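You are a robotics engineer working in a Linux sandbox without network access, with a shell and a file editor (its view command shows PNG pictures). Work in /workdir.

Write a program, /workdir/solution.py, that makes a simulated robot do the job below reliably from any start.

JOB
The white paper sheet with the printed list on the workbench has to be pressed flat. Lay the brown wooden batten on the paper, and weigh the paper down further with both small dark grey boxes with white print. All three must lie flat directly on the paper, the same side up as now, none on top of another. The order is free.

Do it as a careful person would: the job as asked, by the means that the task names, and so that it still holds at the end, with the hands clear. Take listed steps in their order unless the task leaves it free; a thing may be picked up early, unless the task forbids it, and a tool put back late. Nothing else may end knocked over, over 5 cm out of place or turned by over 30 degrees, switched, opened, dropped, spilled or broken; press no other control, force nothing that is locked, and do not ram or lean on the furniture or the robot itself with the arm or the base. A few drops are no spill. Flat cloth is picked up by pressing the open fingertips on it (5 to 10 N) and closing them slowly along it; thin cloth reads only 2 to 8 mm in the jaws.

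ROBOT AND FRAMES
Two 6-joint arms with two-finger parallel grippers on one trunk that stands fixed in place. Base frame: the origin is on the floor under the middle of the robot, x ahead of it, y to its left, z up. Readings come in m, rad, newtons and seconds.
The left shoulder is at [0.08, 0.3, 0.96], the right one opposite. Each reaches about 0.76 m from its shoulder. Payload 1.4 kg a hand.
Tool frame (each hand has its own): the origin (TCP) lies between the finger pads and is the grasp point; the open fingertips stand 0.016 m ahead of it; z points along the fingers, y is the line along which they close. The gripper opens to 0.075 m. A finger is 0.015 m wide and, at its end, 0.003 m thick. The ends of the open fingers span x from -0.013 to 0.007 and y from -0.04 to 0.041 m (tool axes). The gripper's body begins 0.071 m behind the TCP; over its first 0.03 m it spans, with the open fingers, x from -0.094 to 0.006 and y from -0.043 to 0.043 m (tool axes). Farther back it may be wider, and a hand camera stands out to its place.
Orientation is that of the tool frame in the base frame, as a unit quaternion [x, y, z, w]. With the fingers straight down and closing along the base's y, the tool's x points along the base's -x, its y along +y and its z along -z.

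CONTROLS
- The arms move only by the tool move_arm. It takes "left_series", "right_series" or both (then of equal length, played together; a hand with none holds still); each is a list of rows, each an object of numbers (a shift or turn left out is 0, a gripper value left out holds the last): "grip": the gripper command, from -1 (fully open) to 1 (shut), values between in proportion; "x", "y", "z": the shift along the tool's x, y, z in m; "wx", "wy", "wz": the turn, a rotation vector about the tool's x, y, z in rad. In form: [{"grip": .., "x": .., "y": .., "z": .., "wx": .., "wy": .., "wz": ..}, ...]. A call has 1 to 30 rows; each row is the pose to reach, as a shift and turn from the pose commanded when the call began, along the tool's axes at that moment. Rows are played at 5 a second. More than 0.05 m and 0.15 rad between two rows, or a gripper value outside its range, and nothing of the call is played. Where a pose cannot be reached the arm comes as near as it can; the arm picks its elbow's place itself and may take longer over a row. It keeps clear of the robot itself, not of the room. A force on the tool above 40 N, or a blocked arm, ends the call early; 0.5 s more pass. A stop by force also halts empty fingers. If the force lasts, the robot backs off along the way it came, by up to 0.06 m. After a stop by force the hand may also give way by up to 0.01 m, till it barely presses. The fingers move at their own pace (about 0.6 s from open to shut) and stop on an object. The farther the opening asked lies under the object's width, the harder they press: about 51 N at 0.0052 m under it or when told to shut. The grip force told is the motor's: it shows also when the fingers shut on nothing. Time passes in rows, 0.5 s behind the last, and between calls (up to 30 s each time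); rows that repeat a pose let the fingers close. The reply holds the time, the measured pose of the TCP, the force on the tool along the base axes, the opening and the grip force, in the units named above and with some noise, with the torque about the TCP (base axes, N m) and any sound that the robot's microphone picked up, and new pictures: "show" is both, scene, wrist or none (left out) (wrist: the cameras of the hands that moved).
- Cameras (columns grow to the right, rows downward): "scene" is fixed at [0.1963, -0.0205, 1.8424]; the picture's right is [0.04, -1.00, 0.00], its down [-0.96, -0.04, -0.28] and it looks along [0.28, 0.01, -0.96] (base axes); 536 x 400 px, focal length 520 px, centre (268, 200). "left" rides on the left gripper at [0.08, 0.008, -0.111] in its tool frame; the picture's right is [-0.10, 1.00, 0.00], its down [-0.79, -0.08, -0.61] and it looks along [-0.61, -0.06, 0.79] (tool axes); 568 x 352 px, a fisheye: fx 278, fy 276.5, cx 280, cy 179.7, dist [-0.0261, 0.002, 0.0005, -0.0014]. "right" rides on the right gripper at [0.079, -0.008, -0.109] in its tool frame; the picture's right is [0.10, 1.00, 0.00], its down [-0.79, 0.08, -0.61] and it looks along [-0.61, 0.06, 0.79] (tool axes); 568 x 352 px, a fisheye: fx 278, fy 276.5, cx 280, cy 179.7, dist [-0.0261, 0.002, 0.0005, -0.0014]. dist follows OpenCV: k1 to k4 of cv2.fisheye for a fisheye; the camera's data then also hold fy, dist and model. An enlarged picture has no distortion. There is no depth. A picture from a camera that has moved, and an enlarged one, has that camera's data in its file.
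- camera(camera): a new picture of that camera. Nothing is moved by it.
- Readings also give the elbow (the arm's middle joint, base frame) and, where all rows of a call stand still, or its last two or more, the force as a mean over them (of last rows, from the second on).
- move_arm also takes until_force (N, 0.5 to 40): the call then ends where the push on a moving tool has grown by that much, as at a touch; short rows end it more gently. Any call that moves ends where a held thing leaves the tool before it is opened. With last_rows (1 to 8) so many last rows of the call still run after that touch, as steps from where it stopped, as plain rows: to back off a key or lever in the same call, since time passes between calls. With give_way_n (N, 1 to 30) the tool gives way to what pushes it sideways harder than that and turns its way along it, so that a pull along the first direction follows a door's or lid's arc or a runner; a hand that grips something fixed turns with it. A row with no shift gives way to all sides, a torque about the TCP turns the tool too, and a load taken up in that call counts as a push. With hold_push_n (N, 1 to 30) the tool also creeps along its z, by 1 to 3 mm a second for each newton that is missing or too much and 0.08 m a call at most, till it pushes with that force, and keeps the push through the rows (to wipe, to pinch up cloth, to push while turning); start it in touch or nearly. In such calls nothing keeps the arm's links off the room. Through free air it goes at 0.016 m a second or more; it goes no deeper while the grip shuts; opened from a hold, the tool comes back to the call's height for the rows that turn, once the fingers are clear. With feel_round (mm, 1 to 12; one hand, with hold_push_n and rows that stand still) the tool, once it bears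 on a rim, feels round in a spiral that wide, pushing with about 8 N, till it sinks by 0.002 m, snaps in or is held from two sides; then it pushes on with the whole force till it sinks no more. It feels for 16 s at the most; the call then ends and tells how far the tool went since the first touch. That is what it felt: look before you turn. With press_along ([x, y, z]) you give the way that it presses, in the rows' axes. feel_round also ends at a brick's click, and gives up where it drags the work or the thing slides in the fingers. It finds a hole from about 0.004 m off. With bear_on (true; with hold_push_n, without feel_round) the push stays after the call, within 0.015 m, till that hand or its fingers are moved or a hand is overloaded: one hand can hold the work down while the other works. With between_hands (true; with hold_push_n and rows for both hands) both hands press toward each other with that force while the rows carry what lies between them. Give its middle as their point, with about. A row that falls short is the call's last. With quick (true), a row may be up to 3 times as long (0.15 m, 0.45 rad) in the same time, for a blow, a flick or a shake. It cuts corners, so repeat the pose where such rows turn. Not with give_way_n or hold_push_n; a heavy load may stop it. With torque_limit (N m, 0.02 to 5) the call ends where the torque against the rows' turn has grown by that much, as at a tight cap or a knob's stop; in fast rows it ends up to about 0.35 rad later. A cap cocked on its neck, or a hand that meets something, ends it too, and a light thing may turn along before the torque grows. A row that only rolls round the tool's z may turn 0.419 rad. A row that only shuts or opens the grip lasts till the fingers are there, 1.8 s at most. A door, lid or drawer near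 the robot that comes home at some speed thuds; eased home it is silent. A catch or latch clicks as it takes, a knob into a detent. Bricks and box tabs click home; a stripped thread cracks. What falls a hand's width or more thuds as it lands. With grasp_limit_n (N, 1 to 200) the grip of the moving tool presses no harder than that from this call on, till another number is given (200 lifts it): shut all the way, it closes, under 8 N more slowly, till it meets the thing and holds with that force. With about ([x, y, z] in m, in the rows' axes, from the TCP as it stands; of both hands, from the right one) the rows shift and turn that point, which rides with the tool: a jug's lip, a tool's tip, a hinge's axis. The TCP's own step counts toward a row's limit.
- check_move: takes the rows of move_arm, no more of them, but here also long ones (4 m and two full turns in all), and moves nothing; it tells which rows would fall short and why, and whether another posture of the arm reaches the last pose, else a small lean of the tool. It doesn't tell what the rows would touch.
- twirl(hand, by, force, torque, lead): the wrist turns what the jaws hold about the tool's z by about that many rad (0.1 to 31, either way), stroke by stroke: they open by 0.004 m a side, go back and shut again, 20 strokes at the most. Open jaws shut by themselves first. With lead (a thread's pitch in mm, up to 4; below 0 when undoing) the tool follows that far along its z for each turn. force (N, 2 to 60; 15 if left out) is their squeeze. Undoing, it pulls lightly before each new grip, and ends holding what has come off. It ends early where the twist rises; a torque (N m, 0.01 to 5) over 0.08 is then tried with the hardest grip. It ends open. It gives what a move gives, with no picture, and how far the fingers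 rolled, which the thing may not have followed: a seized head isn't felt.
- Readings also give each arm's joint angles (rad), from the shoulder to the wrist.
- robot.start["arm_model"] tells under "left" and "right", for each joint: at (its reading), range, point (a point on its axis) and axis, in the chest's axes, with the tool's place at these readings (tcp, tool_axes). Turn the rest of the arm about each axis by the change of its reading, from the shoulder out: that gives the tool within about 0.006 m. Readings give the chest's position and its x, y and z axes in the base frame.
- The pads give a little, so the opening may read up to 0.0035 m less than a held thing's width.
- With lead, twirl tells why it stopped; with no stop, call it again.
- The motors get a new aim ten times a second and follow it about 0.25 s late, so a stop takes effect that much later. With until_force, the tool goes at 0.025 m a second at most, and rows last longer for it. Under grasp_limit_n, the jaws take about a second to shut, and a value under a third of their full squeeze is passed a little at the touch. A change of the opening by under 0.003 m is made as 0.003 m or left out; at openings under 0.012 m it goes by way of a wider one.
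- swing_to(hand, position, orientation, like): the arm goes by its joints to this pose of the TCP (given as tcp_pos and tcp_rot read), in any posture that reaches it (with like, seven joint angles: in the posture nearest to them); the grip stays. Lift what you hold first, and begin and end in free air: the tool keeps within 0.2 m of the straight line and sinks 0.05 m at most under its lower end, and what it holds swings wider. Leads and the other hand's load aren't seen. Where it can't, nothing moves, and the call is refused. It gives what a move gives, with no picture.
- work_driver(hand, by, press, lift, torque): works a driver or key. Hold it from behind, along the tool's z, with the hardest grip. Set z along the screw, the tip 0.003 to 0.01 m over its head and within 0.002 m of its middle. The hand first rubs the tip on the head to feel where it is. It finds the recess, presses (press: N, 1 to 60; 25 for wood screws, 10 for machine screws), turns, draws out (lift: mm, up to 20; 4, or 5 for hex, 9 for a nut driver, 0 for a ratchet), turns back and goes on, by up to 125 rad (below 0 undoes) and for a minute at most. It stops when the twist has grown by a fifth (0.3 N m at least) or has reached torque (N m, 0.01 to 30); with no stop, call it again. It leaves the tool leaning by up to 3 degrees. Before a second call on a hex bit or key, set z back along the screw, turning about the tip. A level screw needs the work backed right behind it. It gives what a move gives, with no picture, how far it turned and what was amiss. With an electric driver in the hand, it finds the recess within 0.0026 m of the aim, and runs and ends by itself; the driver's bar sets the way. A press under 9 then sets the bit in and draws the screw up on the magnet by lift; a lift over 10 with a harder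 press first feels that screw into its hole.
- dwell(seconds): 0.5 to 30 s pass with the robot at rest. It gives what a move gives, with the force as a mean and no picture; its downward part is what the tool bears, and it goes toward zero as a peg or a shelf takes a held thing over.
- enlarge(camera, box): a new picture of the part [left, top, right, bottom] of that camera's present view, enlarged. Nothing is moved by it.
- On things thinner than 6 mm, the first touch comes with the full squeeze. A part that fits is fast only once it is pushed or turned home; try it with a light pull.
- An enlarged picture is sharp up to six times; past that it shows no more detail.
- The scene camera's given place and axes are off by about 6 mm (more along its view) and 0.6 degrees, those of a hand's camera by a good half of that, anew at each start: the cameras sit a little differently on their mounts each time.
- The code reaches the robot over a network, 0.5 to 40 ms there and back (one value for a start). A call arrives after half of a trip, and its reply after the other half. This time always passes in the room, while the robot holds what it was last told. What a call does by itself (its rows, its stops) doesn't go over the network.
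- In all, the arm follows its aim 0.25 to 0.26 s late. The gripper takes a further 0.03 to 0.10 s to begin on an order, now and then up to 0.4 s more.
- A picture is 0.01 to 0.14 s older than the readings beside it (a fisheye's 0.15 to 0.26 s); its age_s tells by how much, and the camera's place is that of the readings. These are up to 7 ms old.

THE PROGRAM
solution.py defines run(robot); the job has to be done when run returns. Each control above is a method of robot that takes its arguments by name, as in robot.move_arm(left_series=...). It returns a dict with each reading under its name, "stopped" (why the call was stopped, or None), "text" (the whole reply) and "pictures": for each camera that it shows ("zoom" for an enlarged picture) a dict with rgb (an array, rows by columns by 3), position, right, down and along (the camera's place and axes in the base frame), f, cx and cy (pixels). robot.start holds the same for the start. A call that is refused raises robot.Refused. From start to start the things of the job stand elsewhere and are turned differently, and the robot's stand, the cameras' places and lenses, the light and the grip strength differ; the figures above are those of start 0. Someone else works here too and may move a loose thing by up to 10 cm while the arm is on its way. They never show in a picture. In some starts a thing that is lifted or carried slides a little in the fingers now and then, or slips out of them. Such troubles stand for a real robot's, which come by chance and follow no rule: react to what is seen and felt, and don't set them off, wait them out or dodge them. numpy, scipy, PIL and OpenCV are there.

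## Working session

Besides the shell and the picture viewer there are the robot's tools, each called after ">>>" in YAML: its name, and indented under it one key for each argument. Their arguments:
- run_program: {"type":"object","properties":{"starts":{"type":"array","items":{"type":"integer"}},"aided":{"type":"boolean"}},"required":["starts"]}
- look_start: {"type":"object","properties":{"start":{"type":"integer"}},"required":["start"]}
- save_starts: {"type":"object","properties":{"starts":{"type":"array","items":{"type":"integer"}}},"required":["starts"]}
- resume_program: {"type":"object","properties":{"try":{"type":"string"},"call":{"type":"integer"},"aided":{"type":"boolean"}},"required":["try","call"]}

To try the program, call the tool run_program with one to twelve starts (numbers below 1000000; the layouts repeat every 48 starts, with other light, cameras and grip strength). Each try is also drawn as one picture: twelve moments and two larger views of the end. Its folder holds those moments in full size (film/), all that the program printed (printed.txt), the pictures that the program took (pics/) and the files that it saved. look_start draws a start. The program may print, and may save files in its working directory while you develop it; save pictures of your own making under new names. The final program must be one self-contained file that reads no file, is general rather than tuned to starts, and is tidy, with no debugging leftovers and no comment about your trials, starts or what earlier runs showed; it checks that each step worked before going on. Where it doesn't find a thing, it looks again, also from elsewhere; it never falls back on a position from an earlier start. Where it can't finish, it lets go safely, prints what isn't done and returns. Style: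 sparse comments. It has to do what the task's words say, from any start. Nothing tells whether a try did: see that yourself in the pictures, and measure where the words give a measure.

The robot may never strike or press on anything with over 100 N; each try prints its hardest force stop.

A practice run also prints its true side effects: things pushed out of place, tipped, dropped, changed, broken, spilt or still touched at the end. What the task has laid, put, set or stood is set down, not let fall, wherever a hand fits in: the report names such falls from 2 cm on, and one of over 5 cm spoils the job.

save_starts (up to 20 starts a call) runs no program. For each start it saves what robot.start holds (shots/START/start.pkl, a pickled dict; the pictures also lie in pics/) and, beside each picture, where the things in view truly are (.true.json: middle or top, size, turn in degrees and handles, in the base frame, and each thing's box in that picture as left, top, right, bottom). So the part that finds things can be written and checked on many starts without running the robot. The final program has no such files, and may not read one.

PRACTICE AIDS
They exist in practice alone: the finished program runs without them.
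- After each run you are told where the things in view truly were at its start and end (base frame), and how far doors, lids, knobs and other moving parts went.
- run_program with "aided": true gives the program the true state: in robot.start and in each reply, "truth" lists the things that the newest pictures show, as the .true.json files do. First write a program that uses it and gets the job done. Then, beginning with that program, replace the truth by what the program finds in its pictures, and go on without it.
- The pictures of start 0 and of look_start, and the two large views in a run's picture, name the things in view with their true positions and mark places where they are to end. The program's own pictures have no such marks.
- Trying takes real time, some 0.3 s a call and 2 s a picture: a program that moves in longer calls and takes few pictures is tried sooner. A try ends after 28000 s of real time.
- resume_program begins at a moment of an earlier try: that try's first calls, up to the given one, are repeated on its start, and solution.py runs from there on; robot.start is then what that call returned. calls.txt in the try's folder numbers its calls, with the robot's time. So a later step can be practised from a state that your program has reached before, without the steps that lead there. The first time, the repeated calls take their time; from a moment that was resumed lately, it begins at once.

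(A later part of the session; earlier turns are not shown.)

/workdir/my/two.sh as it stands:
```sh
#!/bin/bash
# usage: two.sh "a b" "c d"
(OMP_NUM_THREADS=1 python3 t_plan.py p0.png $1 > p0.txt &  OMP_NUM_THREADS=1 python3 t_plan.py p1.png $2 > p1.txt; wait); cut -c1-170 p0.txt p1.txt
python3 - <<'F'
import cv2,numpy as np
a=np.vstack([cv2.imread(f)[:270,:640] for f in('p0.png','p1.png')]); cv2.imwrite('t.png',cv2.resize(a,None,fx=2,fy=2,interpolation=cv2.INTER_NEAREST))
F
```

View /tmp/t.png

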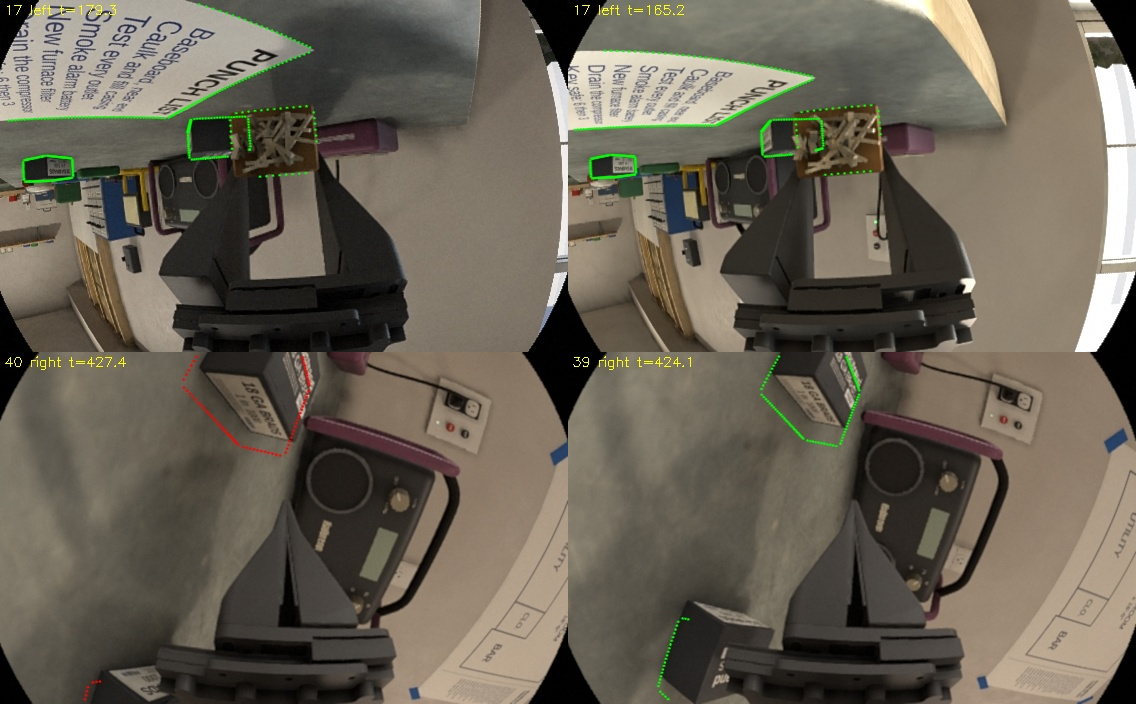

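```bash
cd /workdir/my && K=14 N=0.008 ./two.sh "36 12 136 45 236 139 245 212 $(seq 0 23 | grep -vx 12 | tr '\n' ' ')" "336 112 436 145 39 239 345 312 $(seq 24 47 | grep -vx '36\|39\|45' | tr '\n' ' ')" > h.txt 2>&1; grep "^\(12\|36\|39\|45\) " h.txt; grep -v "^\(12\|36\|39\|45\) " h.txt | awk 'NF>7 || /\^|NONE|LOOP|rror/'; wc -l h.txt
```

```text
Still running in the background as job /tmp/bash_jobs.1000/b34f15432e38 (pid 8446).
```

```bash
cat /tmp/bash_jobs.1000/b34f15432e38/stdout /tmp/bash_jobs.1000/b34f15432e38/stderr
```

```text
36 C2r55^ Pu1l68 Ra1l55 Ra1l55 Ra1l55 Pu1r68 C0r39 C2l50 C1r55 42s
12 Pu1l68 RELAY2r45 C2l50 Ra1l55 Ra1l55 Ra1l55 Pu1l68 C2l50 C0r50 C0l50 C1r55 51s
36 RELAY2r50 Pu1l68 Pu1l68 Ra1l55 Ra1l55 C0r39 C2l50 C1r55 41s
45 Pu1l68 Ra1l55 C2l45 C1l55 C0l55 21s
36 Pu1l68 Pu1l68 RELAY2r50 C2l45 Ra1l55 Ra1l55 C0r45 C2l50 C1r55 44s
39 Ra1l55 Pu1l68 C0r50 C2l50 C0l50 C1r55 21s
45 Pu1l57 Ra1l55 Pu1l68 Pu1l57 Pu1l68 C2l45 C1l55 C0l55 45s
12 RELAY2r50 Pu1l68 C2l45 Ra1l55 Ra1l55 Ra1l55 Pu1l68 C0r55 C2l50 C0l50 C1r55 64s
36 RELAY2r50 Pu1l68 Pu1l57 C2l50 Ra1l55 Ra1l55 C0r39 C2l50 C1r55 49s
12 RELAY2r50 C2l45 C2l39 Pu1l68 Ra1l55 Ra1l55 Ra1l55 Pu1l68 C0r50 C2l50 C0l50 C1r55 65s
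36 RELAY2r50 C2l39 C2l39 Ra1l55 C2l55^ Ra1l55 Ra1l55 Ra1l55 C0r39 C2l50 C1r55 54s
45 Pu1l68 Ra1l55 Pu1l57 Pu1l68 C2l45 C0l55 C1l55 32s
39 Ra1l55 Pu1l68 C0r50 C2l45 C0l50 C1r55 21s
39 Ra1l55 Pu1l68 C2l50 C0r55 C0l50 C1r55 20s
45 Pu1l57 Ra1l55 C2l45 C0l55 C1l55 27s
12 RELAY2r39 Pu1l68 C2l50 Ra1l55 Ra1l55 C2l45 C1l55 C0r50 57s
7 C2r39 Pu1l48 C1l33 Pu0r57 C0l55^ 23s
24 C1l15 C0r39 RELAY2l55 C2r33^ 21s
37 Pu1l38 C1l33 Pu0r48 C0r50 RELAY2l55 C2r33 38s
60 h.txt
```

>>> run_program:
  starts: [60,108,132,135,141,189,55,72]
  aided: true

```text
start 60: the program ran to its end; ended at 974 s after 381 calls; force stops 0; side effects: none; picture: runs/025_start60/film.png
truly, at the start (base frame, m): rough batten middle [0.581, -0.146, 0.895], turned -160.0 degrees; punch list middle [0.598, 0.13, 0.881], its own corners [[0.493, 0.203, 0.88], [0.504, 0.043, 0.88], [0.703, 0.057, 0.88], [0.692, 0.217, 0.88]], 100% lying open; one-inch brad box middle [0.695, -0.262, 0.897], turned 4.0 degrees; one-inch brad box middle [0.82, 0.194, 0.897], turned 124.0 degrees; moisture meter button middle [0.692, -0.551, 0.909], slid to -0.0 (shut 0.0, open 0.003); moisture meter middle [0.712, -0.551, 0.893], turned -90.0 degrees; laser measure button middle [0.706, -0.62, 0.911], slid to -0.0 (shut 0.0, open 0.003)
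truly, at the end (base frame, m): rough batten middle [0.594, 0.181, 0.895], turned -176.0 degrees; punch list middle [0.596, 0.13, 0.88], its own corners [[0.491, 0.202, 0.88], [0.503, 0.042, 0.88], [0.702, 0.058, 0.88], [0.69, 0.217, 0.88]], 100% lying open; one-inch brad box middle [0.644, 0.091, 0.897], turned 2.0 degrees; one-inch brad box middle [0.537, 0.099, 0.897], turned 95.0 degrees
truly, parts that move: moisture meter button slides from 0 (shut) to 3 (open) mm: -0 at the start, -0 to -0 on the way, -0 at the end; laser measure button slides from 0 (shut) to 3 (open) mm: -0 at the start, -0 to -0 on the way, -0 at the end; radio volume knob turns from 0 (shut) to 240 (open) degrees: 0 at the start, 0 to 0 on the way, 0 at the end; radio tuning knob turns from 0 (shut) to 240 (open) degrees: 60 at the start, 60 to 60 on the way, 60 at the end; radio aerial turns from 0 (shut) to 90 (open) degrees: -0 at the start, -0 to -0 on the way, -0 at the end
Trying anew: stopped in row 8 (right hand): the held thing left the tool; the commanded pose is now the measured one
Trying anew: stopped in row 7 (left hand): the held thing left the tool; the commanded pose is now the measured one
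The batten and both boxes lie on the paper.

start 108: the program ran to its end; ended at 926 s after 348 calls; force stops 0; side effects: none; picture: runs/025_start108/film.png
truly, at the start (base frame, m): rough batten middle [0.581, -0.146, 0.895], turned -160.0 degrees; punch list middle [0.598, 0.13, 0.881], its own corners [[0.493, 0.203, 0.88], [0.504, 0.043, 0.88], [0.703, 0.057, 0.88], [0.692, 0.217, 0.88]], 100% lying open; one-inch brad box middle [0.695, -0.262, 0.897], turned 4.0 degrees; one-inch brad box middle [0.82, 0.194, 0.897], turned 124.0 degrees; moisture meter button middle [0.692, -0.551, 0.909], slid to -0.0 (shut 0.0, open 0.003); moisture meter middle [0.712, -0.551, 0.893], turned -90.0 degrees; laser measure button middle [0.706, -0.62, 0.911], slid to -0.0 (shut 0.0, open 0.003)
truly, at the end (base frame, m): rough batten middle [0.591, 0.183, 0.895], turned -175.0 degrees; punch list middle [0.598, 0.13, 0.88], its own corners [[0.493, 0.203, 0.88], [0.504, 0.043, 0.88], [0.703, 0.057, 0.88], [0.692, 0.217, 0.88]], 100% lying open; one-inch brad box middle [0.647, 0.093, 0.897], turned 3.0 degrees; one-inch brad box middle [0.539, 0.099, 0.897], turned 95.0 degrees; moisture meter button middle [0.692, -0.551, 0.909], slid to -0.0 (shut 0.0, open 0.003)
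truly, parts that move: moisture meter button slides from 0 (shut) to 3 (open) mm: -0 at the start, -0 to -0 on the way, -0 at the end; laser measure button slides from 0 (shut) to 3 (open) mm: -0 at the start, -0 to -0 on the way, -0 at the end; radio volume knob turns from 0 (shut) to 240 (open) degrees: 0 at the start, 0 to 0 on the way, 0 at the end; outlet reset button slides from 0 (shut) to 3 (open) mm: -0 at the start, -0 to -0 on the way, -0 at the end; radio tuning knob turns from 0 (shut) to 240 (open) degrees: 60 at the start, 60 to 60 on the way, 60 at the end; radio aerial turns from 0 (shut) to 90 (open) degrees: -0 at the start, -0 to -0 on the way, -0 at the end
Trying anew: the batten is not where it was
The batten and both boxes lie on the paper.

start 132: the program ran to its end; ended at 718 s after 259 calls; force stops 0; side effects: none; picture: runs/025_start132/film.png
truly, at the start (base frame, m): rough batten middle [0.719, -0.177, 0.895], turned 49.0 degrees; punch list middle [0.598, 0.03, 0.881], its own corners [[0.493, 0.103, 0.88], [0.504, -0.057, 0.88], [0.703, -0.043, 0.88], [0.692, 0.117, 0.88]], 100% lying open; one-inch brad box middle [0.556, -0.2, 0.897], turned -108.0 degrees; one-inch brad box middle [0.796, 0.155, 0.897], turned 58.0 degrees; moisture meter button middle [0.727, -0.59, 0.909], slid to -0.0 (shut 0.0, open 0.003); moisture meter middle [0.747, -0.59, 0.893], turned -90.0 degrees
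truly, at the end (base frame, m): rough batten middle [0.6, 0.099, 0.895], turned 3.0 degrees; punch list middle [0.604, 0.051, 0.88], its own corners [[0.5, 0.125, 0.88], [0.508, -0.034, 0.88], [0.708, -0.023, 0.88], [0.699, 0.136, 0.88]], 100% lying open; one-inch brad box middle [0.555, 0.011, 0.897], turned -176.0 degrees; one-inch brad box middle [0.656, 0.014, 0.897], turned 3.0 degrees
truly, parts that move: moisture meter button slides from 0 (shut) to 3 (open) mm: -0 at the start, -0 to -0 on the way, -0 at the end; radio volume knob turns from 0 (shut) to 240 (open) degrees: 0 at the start, 0 to 0 on the way, 0 at the end; radio tuning knob turns from 0 (shut) to 240 (open) degrees: 60 at the start, 60 to 60 on the way, 60 at the end; radio aerial turns from 0 (shut) to 90 (open) degrees: -0 at the start, -0 to -0 on the way, -0 at the end; laser measure button slides from 0 (shut) to 3 (open) mm: -0 at the start, -0 to -0 on the way, -0 at the end
Trying anew: the batten is not where it was
Trying anew: the box is not where it was
The batten and both boxes lie on the paper.

start 135: the program ran to its end; ended at 446 s after 171 calls; force stops 0; side effects: none; picture: runs/025_start135/film.png
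truly, at the start (base frame, m): rough batten middle [0.567, -0.032, 0.895], turned 174.0 degrees; punch list middle [0.598, 0.13, 0.881], its own corners [[0.493, 0.203, 0.88], [0.504, 0.043, 0.88], [0.703, 0.057, 0.88], [0.692, 0.217, 0.88]], 100% lying open; one-inch brad box middle [0.691, -0.224, 0.897], turned 177.0 degrees; one-inch brad box middle [0.781, -0.002, 0.897], turned 160.0 degrees; moisture meter button middle [0.692, -0.521, 0.909], slid to -0.0 (shut 0.0, open 0.003); moisture meter middle [0.712, -0.521, 0.893], turned -90.0 degrees; laser measure button middle [0.706, -0.62, 0.911], slid to -0.0 (shut 0.0, open 0.003)
truly, at the end (base frame, m): rough batten middle [0.596, 0.179, 0.895], turned -177.0 degrees; punch list middle [0.598, 0.13, 0.88], its own corners [[0.493, 0.203, 0.88], [0.504, 0.043, 0.88], [0.703, 0.057, 0.88], [0.692, 0.217, 0.88]], 100% lying open; one-inch brad box middle [0.554, 0.096, 0.897], turned -161.0 degrees; one-inch brad box middle [0.648, 0.096, 0.897], turned -177.0 degrees
truly, parts that move: moisture meter button slides from 0 (shut) to 3 (open) mm: -0 at the start, -0 to -0 on the way, -0 at the end; laser measure button slides from 0 (shut) to 3 (open) mm: -0 at the start, -0 to -0 on the way, -0 at the end; radio volume knob turns from 0 (shut) to 240 (open) degrees: 0 at the start, 0 to 0 on the way, 0 at the end; radio tuning knob turns from 0 (shut) to 240 (open) degrees: 60 at the start, 60 to 60 on the way, 60 at the end; radio aerial turns from 0 (shut) to 90 (open) degrees: -0 at the start, -0 to -0 on the way, -0 at the end
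The batten and both boxes lie on the paper.

start 141: the program ran to its end; ended at 746 s after 293 calls; force stops 0; side effects: none; picture: runs/025_start141/film.png
truly, at the start (base frame, m): rough batten middle [0.719, 0.045, 0.895], turned -179.0 degrees; punch list middle [0.598, 0.23, 0.881], its own corners [[0.493, 0.303, 0.88], [0.504, 0.143, 0.88], [0.703, 0.157, 0.88], [0.692, 0.317, 0.88]], 100% lying open; one-inch brad box middle [0.613, -0.129, 0.897], turned 133.0 degrees; one-inch brad box middle [0.774, 0.247, 0.897], turned -83.0 degrees; screwdriver middle [0.56, -0.68, 0.892], turned -90.0 degrees; laser measure button middle [0.706, -0.52, 0.911], slid to -0.0 (shut 0.0, open 0.003); moisture meter button middle [0.767, -0.39, 0.909], slid to -0.0 (shut 0.0, open 0.003); laser measure middle [0.72, -0.52, 0.894], turned -90.0 degrees; moisture meter middle [0.787, -0.39, 0.893], turned -90.0 degrees
truly, at the end (base frame, m): rough batten middle [0.597, 0.283, 0.895], turned -177.0 degrees; punch list middle [0.597, 0.232, 0.88], its own corners [[0.493, 0.307, 0.88], [0.501, 0.147, 0.88], [0.701, 0.157, 0.88], [0.693, 0.317, 0.88]], 100% lying open; one-inch brad box middle [0.647, 0.196, 0.897], turned -178.0 degrees; one-inch brad box middle [0.548, 0.19, 0.897], turned 3.0 degrees; screwdriver middle [0.56, -0.68, 0.892], turned -90.0 degrees
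truly, parts that move: laser measure button slides from 0 (shut) to 3 (open) mm: -0 at the start, -0 to -0 on the way, -0 at the end; moisture meter button slides from 0 (shut) to 3 (open) mm: -0 at the start, -0 to -0 on the way, -0 at the end; radio volume knob turns from 0 (shut) to 240 (open) degrees: 0 at the start, 0 to 0 on the way, 0 at the end; radio tuning knob turns from 0 (shut) to 240 (open) degrees: 60 at the start, 60 to 60 on the way, 60 at the end; radio aerial turns from 0 (shut) to 90 (open) degrees: -0 at the start, -0 to -0 on the way, -0 at the end
Trying anew: the box is not where it was
Trying anew: the box is not where it was
Trying anew: the batten is not where it was
The batten and both boxes lie on the paper.

start 189: the program ran to its end; ended at 591 s after 227 calls; force stops 0; side effects: none; picture: runs/025_start189/film.png
truly, at the start (base frame, m): rough batten middle [0.719, 0.045, 0.895], turned -179.0 degrees; punch list middle [0.598, 0.23, 0.881], its own corners [[0.493, 0.303, 0.88], [0.504, 0.143, 0.88], [0.703, 0.157, 0.88], [0.692, 0.317, 0.88]], 100% lying open; one-inch brad box middle [0.613, -0.129, 0.897], turned 133.0 degrees; one-inch brad box middle [0.774, 0.247, 0.897], turned -83.0 degrees; screwdriver middle [0.56, -0.68, 0.892], turned -90.0 degrees; laser measure button middle [0.706, -0.52, 0.911], slid to -0.0 (shut 0.0, open 0.003); moisture meter button middle [0.767, -0.39, 0.909], slid to -0.0 (shut 0.0, open 0.003); laser measure middle [0.72, -0.52, 0.894], turned -90.0 degrees; moisture meter middle [0.787, -0.39, 0.893], turned -90.0 degrees
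truly, at the end (base frame, m): rough batten middle [0.597, 0.279, 0.895], turned -176.0 degrees; punch list middle [0.598, 0.231, 0.88], its own corners [[0.493, 0.304, 0.88], [0.504, 0.144, 0.88], [0.703, 0.158, 0.88], [0.693, 0.317, 0.88]], 100% lying open; one-inch brad box middle [0.649, 0.196, 0.897], turned -176.0 degrees; one-inch brad box middle [0.551, 0.187, 0.897], turned 3.0 degrees; screwdriver middle [0.56, -0.68, 0.892], turned -90.0 degrees
truly, parts that move: laser measure button slides from 0 (shut) to 3 (open) mm: -0 at the start, -0 to -0 on the way, -0 at the end; moisture meter button slides from 0 (shut) to 3 (open) mm: -0 at the start, -0 to -0 on the way, -0 at the end; radio volume knob turns from 0 (shut) to 240 (open) degrees: 0 at the start, 0 to 0 on the way, 0 at the end; radio tuning knob turns from 0 (shut) to 240 (open) degrees: 60 at the start, 60 to 60 on the way, 60 at the end; radio aerial turns from 0 (shut) to 90 (open) degrees: -0 at the start, -0 to -0 on the way, -0 at the end
Trying anew: the box is not where it was
Trying anew: stopped in row 14 (left hand): the held thing left the tool; the commanded pose is now the measured one
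Trying anew: stopped in row 6 (left hand): the held thing left the tool; the commanded pose is now the measured one
The batten and both boxes lie on the paper.

start 55: the program ran to its end; ended at 317 s after 118 calls; force stops 0; side effects: none; picture: runs/025_start55/film.png
truly, at the start (base frame, m): rough batten middle [0.542, 0.023, 0.895], turned -133.0 degrees; punch list middle [0.402, 0.091, 0.881], its own corners [[0.276, 0.067, 0.88], [0.396, -0.037, 0.88], [0.528, 0.114, 0.88], [0.407, 0.218, 0.88]], 100% lying open; one-inch brad box middle [0.679, -0.17, 0.897], turned 104.0 degrees; one-inch brad box middle [0.626, 0.211, 0.897], turned -91.0 degrees; battery charger middle [0.7, 0.332, 0.904], turned -45.0 degrees
truly, at the end (base frame, m): rough batten middle [0.367, 0.129, 0.895], turned -131.0 degrees; punch list middle [0.402, 0.091, 0.88], its own corners [[0.276, 0.068, 0.88], [0.396, -0.037, 0.88], [0.528, 0.114, 0.88], [0.407, 0.219, 0.88]], 100% lying open; one-inch brad box middle [0.38, 0.029, 0.897], turned 138.0 degrees; one-inch brad box middle [0.462, 0.1, 0.897], turned 48.0 degrees; battery charger middle [0.7, 0.332, 0.904], turned -45.0 degrees
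truly, parts that move: radio volume knob turns from 0 (shut) to 240 (open) degrees: 0 at the start, 0 to 0 on the way, 0 at the end; radio tuning knob turns from 0 (shut) to 240 (open) degrees: 60 at the start, 60 to 60 on the way, 60 at the end; radio aerial turns from 0 (shut) to 90 (open) degrees: -0 at the start, -0 to -0 on the way, -0 at the end; outlet reset button slides from 0 (shut) to 3 (open) mm: -0 at the start, -0 to -0 on the way, -0 at the end; outlet test button slides from 0 (shut) to 3 (open) mm: -0 at the start, -0 to -0 on the way, -0 at the end
Trying anew: stopped in row 6 (right hand): the held thing left the tool; the commanded pose is now the measured one
The batten and both boxes lie on the paper.

start 72: the program ran to its end; ended at 299 s after 118 calls; force stops 0; side effects: none; picture: runs/025_start72/film.png
truly, at the start (base frame, m): rough batten middle [0.689, -0.002, 0.895], turned -61.0 degrees; punch list middle [0.437, -0.016, 0.881], its own corners [[0.311, -0.039, 0.88], [0.432, -0.143, 0.88], [0.563, 0.007, 0.88], [0.442, 0.112, 0.88]], 100% lying open; one-inch brad box middle [0.634, -0.235, 0.897], turned 162.0 degrees; one-inch brad box middle [0.484, 0.182, 0.897], turned 13.0 degrees; battery charger middle [0.735, 0.226, 0.904], turned -45.0 degrees
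truly, at the end (base frame, m): rough batten middle [0.474, -0.051, 0.895], turned 48.0 degrees; punch list middle [0.437, -0.014, 0.88], its own corners [[0.311, -0.037, 0.88], [0.431, -0.142, 0.88], [0.563, 0.008, 0.88], [0.443, 0.113, 0.88]], 100% lying open; one-inch brad box middle [0.376, -0.025, 0.897], turned -132.0 degrees; one-inch brad box middle [0.454, 0.05, 0.897], turned -41.0 degrees; battery charger middle [0.735, 0.226, 0.904], turned -45.0 degrees
truly, parts that move: radio volume knob turns from 0 (shut) to 240 (open) degrees: 0 at the start, 0 to 0 on the way, 0 at the end; radio tuning knob turns from 0 (shut) to 240 (open) degrees: 60 at the start, 60 to 60 on the way, 60 at the end; moisture meter button slides from 0 (shut) to 3 (open) mm: -0 at the start, -0 to -0 on the way, -0 at the end; outlet reset button slides from 0 (shut) to 3 (open) mm: -0 at the start, -0 to -0 on the way, -0 at the end; outlet test button slides from 0 (shut) to 3 (open) mm: -0 at the start, -0 to -0 on the way, -0 at the end
Trying anew: the box is not where it was
The batten and both boxes lie on the paper.
```

```bash
cd /workdir && cat > my/hs.sh <<'F'
#!/bin/bash
for d in "$@"; do echo "== $d: $(grep "PLAN\|RETRY\|carry height" $d/dbg.txt | awk '/carry height/{h=int($3); next} /RETRY/{printf "[%s %s %s] ", $(NF>9?9:NF-2), $(NF>9?10:NF-1), $(NF>9?11:NF); next} {printf "%s%s ", substr($3,1,2) ($0~/batten/?"t":"x"), (h>40?"^" h:""); h=0}')"; grep -c BUG $d/dbg.txt | grep -v '^0'; done
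F
chmod +x my/hs.sh; my/hs.sh runs/025_*; python3 my/chk.py runs/025_*
```

```text
== runs/025_start108: PUx REt [where it was] CAt CAt RAx REt RAx PUx RAx PUx PUx PUx CAx REt REx CAt^48 CAx 
== runs/025_start132: PUx [where it was] REt REt [where it was] RAx^48 PUx CAt RAx RAx RAx CAx CAt CAx 
== runs/025_start135: RAx PUx PUx CAt CAx PUx REx CAx 
== runs/025_start141: PUx CAt [where it was] RAx [where it was] RAx RAx REt RAx RAx REt [where it was] CAt CAt CAx CAx 
== runs/025_start189: [where it was] PUx PUx REt [held thing left] CAt CAt RAx [held thing left] RAx RAx CAt CAx CAx 
== runs/025_start55: [held thing left] CAt CAt PUx CAx PUx CAx^48 
== runs/025_start60: [held thing left] REt REt CAt [held thing left] CAt CAt RAx RAx REt RAx PUx PUx RAx CAx REt CAt^48 REx CAx 
== runs/025_start72: CAx [where it was] CAx CAx PUt REt CAt 
runs/025_start108 OK  ten in by -14,6 z895; box in by 13,10 z897; box in by 9,13 z897 gaps [45, 20, 37]
runs/025_start132 OK  ten in by -11,12 z895; box in by 9,13 z897; box in by 10,11 z897 gaps [37, 40, 21]
runs/025_start135 OK  ten in by -12,10 z895; box in by 7,11 z897; box in by 12,13 z897 gaps [23, 38, 7]
runs/025_start141 OK  ten in by -12,10 z895; box in by 12,12 z897; box in by 9,12 z897 gaps [41, 42, 19]
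runs/025_start189 OK  ten in by -12,12 z895; box in by 12,13 z897; box in by 9,10 z897 gaps [38, 40, 18]
runs/025_start55 OK  ten in by -16,10 z895; box in by 9,15 z897; box in by 13,11 z897 gaps [16, 42, 39]
runs/025_start60 OK  ten in by -12,9 z895; box in by 14,7 z897; box in by 9,13 z897 gaps [44, 18, 36]
runs/025_start72 OK  ten in by -13,7 z895; box in by 11,11 z897; box in by 11,10 z897 gaps [42, 23, 38]
```

```bash
cd /workdir && grep "survey v\|PLAN" runs/025_start132/dbg.txt | sed "s/.*('paper'/paper/" | grep -v "survey v" | cut -c1-140 | uniq | head -30; grep "PLAN" runs/025_start60/dbg.txt | sed 's/ slack [-0-9]*//' | cut -c1-125 | sed -n 6,18p
```

```text
paper, [589.0, 32.0], 4.6)]
PLAN 15 PUSH tip 64+18j way -180 len 105 box left tilt 68 slack 6 (787,160,59) -> (768,86,95) got (783,89,90)
paper, [589.0, 32.0], 4.6)]
PLAN 29 RELAY off 75 batten right tilt 50 slack 17 (712,-176,49) -> (613,-13,173) got (659,-253,50)
paper, [589.0, 32.0], 4.6)]
PLAN 39 RELAY off 30 batten right tilt 50 slack 31 (659,-253,50) -> (596,-121,151) got (600,-120,151)
paper, [589.0, 32.0], 4.6)]
PLAN 62 RAKE tip 85-0j way 174 len 105 box left tilt 55 slack 33 (783,89,90) -> (753,13,62) got (794,110,82)
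paper, [589.0, 32.0], 4.6)]
PLAN 83 PUSH tip 56-4j way 168 len 105 box left tilt 68 slack 5 (794,110,82) -> (774,19,96) got (793,25,94)
paper, [589.0, 32.0], 4.6)]
PLAN 97 CARRY off 55 batten left tilt 50 slack 36 (605,-120,151) -> (698,155,1) got (700,156,1)
paper, [589.0, 32.0], 4.6)]
PLAN 117 RAKE tip 116+28j way 142 len 105 box left tilt 55 slack 51 (793,24,94) -> (743,-56,98) got (750,-45,93)
paper, [594.0, 53.0], 3.8)]
PLAN 143 RAKE tip 109+51j way 164 len 105 box left tilt 55 slack 106 (750,-45,93) -> (712,-123,67) got (722,-113,70)
paper, [594.0, 53.0], 3.7)]
PLAN 169 RAKE tip 101+56j way 161 len 105 box left tilt 55 slack 61 (722,-113,70) -> (653,-172,49) got (671,-167,51)
paper, [594.0, 53.0], 3.7)]
PLAN 194 CARRY off 0 box right tilt 45 slack 61 (549,-200,72) -> (547,11,4) got (546,12,4)
paper, [594.0, 53.0], 3.8)]
PLAN 217 CARRY off 75 batten left tilt 50 slack 30 (716,7,159) -> (591,104,4) got (590,102,3)
paper, [594.0, 53.0], 3.8)]
PLAN 237 CARRY off 18 box right tilt 55 slack 28 (671,-167,51) -> (647,18,4) got (647,16,4)
PLAN 108 RAKE tip 102+15j way 141 len 105 box left tilt 55 (813,211,124) -> (810,115,130) got (811,131,120)
PLAN 134 RAKE tip 152-16j way 130 len 105 box left tilt 55 (811,131,120) -> (777,61,144) got (785,77,148)
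PLAN 162 RELAY off 30 batten left tilt 45 (674,261,1) -> (605,5,171) got (608,3,171)
PLAN 183 RAKE tip -9+133j way -54 len 105 box right tilt 55 (785,77,148) -> (761,157,174) got (759,150,149)
PLAN 209 PUSH tip 15-49j way 79 len 30 box left tilt 68 (759,150,149) -> (752,137,160) got (756,139,160)
PLAN 223 PUSH tip 16-73j way 87 len 30 box left tilt 57 (756,139,160) -> (754,125,169) got (760,123,167)
PLAN 237 RAKE tip 17+124j way -52 len 45 box right tilt 55 (760,123,167) -> (743,149,173) got (753,136,171)
PLAN 264 CARRY off 43 box left tilt 55 (753,136,171) -> (529,116,94) got (528,117,95)
PLAN 290 RELAY off 95 batten right tilt 55 (702,-45,4) -> (612,-7,164) got (614,-5,164)
PLAN 311 CARRY off 0 batten left tilt 50 (614,-5,164) -> (583,199,4) got (586,200,4)
PLAN 333 RELAY off 10 box right tilt 50 (685,-249,4) -> (545,-11,179) got (545,-11,4)
PLAN 357 CARRY off 18 box left tilt 45 (545,-11,4) -> (640,112,4) got (636,108,1)
```

```bash
cd /workdir && awk '/^plan RAKE tip 116/,/^PLAN/' runs/025_start132/dbg.txt | grep "truth\|look v\|at start\|at end\|in hand\|over place\|down" | sed "s/('box', \[0.5[^)]*)//" | cut -c1-200 | tail -22;  awk '/^plan RAKE tip 85/,/^PLAN/' runs/025_start132/dbg.txt | grep "truth\|look v\|in hand\|carry h\|RETRY" | cut -c1-220 | tail -9
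```

```text
   look v31 True err [ -8.93   8.97 -17.48] [0.54 4.22 2.69] change [0.36 0.87 0.26] [ 0.03 -0.4   0.32] [ 36.  14.  69. 135.] [ 54.  14.  69. 136.]
       truth [('ten', [0.71, 0.151, 0.895], 0.0, 0), ('ist', [0.598, 0.03, 0.881], None, None), , ('box', [0.801, 0.021, 0.897], 93.0, 0)]
   look v32 True err [-10.16   7.27 -17.68] [0.44 4.38 2.52] change [-0.23 -1.72  0.22] [ 0.09  0.04 -0.19] [ 32.   0.  64. 127.] [ 49.   0.  64. 129.]
       truth [('ten', [0.71, 0.151, 0.895], 0.0, 0), ('ist', [0.598, 0.03, 0.881], None, None), , ('box', [0.801, 0.021, 0.897], 93.0, 0)]
   look v33 True err [-11.7    7.92 -19.78] [0.36 4.89 2.49] change [-1.07  0.94 -1.77] [ 0.06  0.42 -0.07] [ 36.   0. 107.] [ 57.   0. 114.]
       truth [('ten', [0.703, 0.153, 0.911], 0.0, 2), ('ist', [0.598, 0.03, 0.881], None, None), , ('box', [0.801, 0.021, 0.897], 93.0, 0)]
   in hand [ 3.24  0.04 -1.32] [-0.01  0.7   0.1 ] [35.85] [40.03] 0
   in hand [-5.42  0.11 -3.93] [0.16 4.17 0.04] [25.] [31.] 0.016
   look v34 True err [-10.6    5.51 -20.54] [-0.72  6.42  2.73] change [1.01 0.52 0.94] [-0.23  0.11  0.32] [ 20.  18. 102.] [ 33.  26. 102.]
       truth [('ten', [0.767, 0.138, 0.925], -32.0, 0), ('ist', [0.598, 0.03, 0.881], None, None), , ('box', [0.801, 0.021, 0.897], 93.0, 0)]
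   in hand [0.01 0.14 0.7 ] [0.16 0.1  0.03] [33.99] [39.99] 0
   in hand [-7.4   0.16 -1.47] [ 0.25  4.36 -0.03] [25.] [31.] 0.016
  over place [ 0.06  2.26 28.52] [-0.01  0.54  0.79]
   look v35 True err [-10.25   7.53 -21.05] [-0.84  6.47  2.83] change [ 0.76  1.87 -0.5 ] [-0.15  0.04  0.11] [ 18.  26. 102.] [ 30.  27. 104.]
       truth [('ten', [0.767, 0.138, 0.908], -33.0, 0), ('ist', [0.598, 0.03, 0.881], None, None), , ('box', [0.801, 0.021, 0.897], 93.0, 0)]
   in hand [-0.54  0.04  0.97] [ 0.12 -0.19 -0.14] [25.] [31.] 0
   in hand [-6.67  0.04 -2.74] [ 0.11  4.43 -0.13] [25.] [31.] 0.016
  over place [ 1.47  1.03 10.78] [-0.08  0.21  0.41]
  at start [0.73 1.05 1.82]
  at end [ 2.41  4.82 -0.56]
  down [-1.59  1.37 -1.47]
       truth [('ten', [0.738, 0.142, 0.895], -6.0, 0), ('ist', [0.598, 0.03, 0.881], None, None), , ('box', [0.758, -0.048, 0.897], 92.0, 0)]
   look v19 True err [ -5.4   13.12 -24.58] [2.36 4.84 2.38] change [-0.55  0.42 -2.63] [0.12 0.32 0.06] [ 36.  46. 106.] [ 58.  75. 115.]
       truth [('ten', [0.604, -0.118, 0.91], -30.0, 2), ('ist', [0.598, 0.03, 0.881], None, None), ('box', [0.556, -0.2, 0.897], -108.0, 0), ('box', [0.792, 0.084, 0.897], 89.0, 0)]
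   in hand [ 5.37 -0.03 -3.97] [-0.03  0.6  -0.04] [42.01] [42.01] 0
   in hand [ -8.46   0.02 -11.42] [ 0.14  0.48 -0.15] [36.21] [42.21] 0.016
  carry height 48.000000000000014
   look v20 True err [-10.33   4.1  -23.94] [-1.27  6.66  2.14] change [-0.44 -2.14  1.53] [-0.65  0.41 -0.17] [13.  0. 74.] [47.  0. 74.]
       truth [('ten', [0.793, 0.17, 0.929], -27.0, 0), ('ist', [0.598, 0.03, 0.881], None, None), ('box', [0.556, -0.2, 0.897], -108.0, 0), ('box', [0.803, 0.105, 0.897], 81.0, 0)]
RETRY the box is not where it was 
       truth [('ten', [0.612, -0.121, 0.895], -29.0, 0), ('ist', [0.598, 0.03, 0.881], None, None), ('box', [0.556, -0.2, 0.897], -108.0, 0), ('box', [0.803, 0.105, 0.897], 81.0, 0)]
```

```bash
cd /workdir && ls && wc -l src/* solution.py && cat src/a_geom.py && cat my/build.py
```

```text
my
pics
runs
shots
solution.py
src
start0
    89 src/a_geom.py
   313 src/b_vision.py
   240 src/c_arm.py
   434 src/d_plan.py
   296 src/e_job.py
   112 src/z_dev.py
  1484 solution.py
  2968 total
"""Weigh the paper down with the batten and both boxes.

The scene camera finds the things, the hand cameras correct the arms' readings,
and a small planner picks arm, grasp and place. What no level grasp reaches is
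first drawn nearer with the fingertips or handed on by way of the bench.
"""
import itertools
from collections import namedtuple

import cv2
import numpy as np
from scipy.linalg import block_diag
from scipy.spatial import KDTree
from scipy.spatial.transform import Rotation

BENCH_Z = 0.88
HALF = {"paper": np.array([0.100, 0.080, 0.0005]),
        "batten": np.array([0.110, 0.019, 0.015]),
        "box": np.array([0.040, 0.029, 0.017])}
UP = np.array([0.0, 0.0, 1.0])


# ---------------------------------------------------------------- poses

def pose_of(position=(0, 0, 0), rotation=np.eye(3)):
    position, rotation = np.asarray(position, float), np.asarray(rotation)
    pose = np.zeros(np.broadcast_shapes(position.shape[:-1], rotation.shape[:-2]) + (4, 4))
    pose[..., :3, :3], pose[..., :3, 3], pose[..., 3, 3] = rotation, position, 1
    return pose


def about(axis, angle):
    """Pose of a turn about the x, y or z axis (0, 1, 2)."""
    angle = np.asarray(angle, float)
    pose = pose_of(np.zeros(angle.shape + (3,)))
    i, j = (axis + 1) % 3, (axis + 2) % 3
    pose[..., i, i] = pose[..., j, j] = np.cos(angle)
    pose[..., j, i], pose[..., i, j] = np.sin(angle), -np.sin(angle)
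    return pose


def apply(pose, points):
    return points @ np.swapaxes(pose[..., :3, :3], -1, -2) + pose[..., None, :3, 3]


def inverse(pose):
    return np.linalg.inv(pose)


def shifted(pose, shift):
    return pose_of(shift) @ pose


def nudged(pose, step):
    """The pose shifted by step[:3] and turned about its own origin by step[3:], in the outer axes."""
    return pose_of(pose[:3, 3] + step[:3], Rotation.from_rotvec(step[3:]).as_matrix() @ pose[:3, :3])


def step_between(start, end):
    turn = Rotation.from_matrix(end[:3, :3] @ start[:3, :3].T).as_rotvec()
    return np.r_[end[:3, 3] - start[:3, 3], turn]


def line(start, end, count=5):
    step = step_between(start, end)
    return np.array([nudged(start, step * share) for share in np.linspace(0, 1, count + 1)[1:]])


def lying(kind, x, y, yaw):
    return pose_of(np.stack(np.broadcast_arrays(x, y, BENCH_Z + HALF[kind][2]), -1)) @ about(2, yaw)


def slid(pose, step):
    return nudged(pose, np.array([step[0], step[1], 0, 0, 0, step[2]]))


def yaw_of(pose):
    return np.arctan2(pose[..., 1, 0], pose[..., 0, 0])


def distance_to(kind, pose, points):
    """Signed distance of points from a thing's surface."""
    beyond = np.abs(apply(inverse(pose), points)) - HALF[kind]
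    return np.linalg.norm(np.maximum(beyond, 0), axis=-1) + np.minimum(beyond.max(-1), 0)


Thing = namedtuple("Thing", "kind pose")


import sys,re
s=''.join(open('/workdir/src/'+f).read() for f in('a_geom.py','b_vision.py','c_arm.py','d_plan.py','e_job.py'))
if 'final' in sys.argv: s=''.join(l for l in s.splitlines(True) if not l.rstrip().endswith('#D'))
else: s+=open('/workdir/src/z_dev.py').read()
open('/workdir/solution.py','w').write(s); compile(s,'s','exec'); print(len(s.splitlines()),'lines')
```

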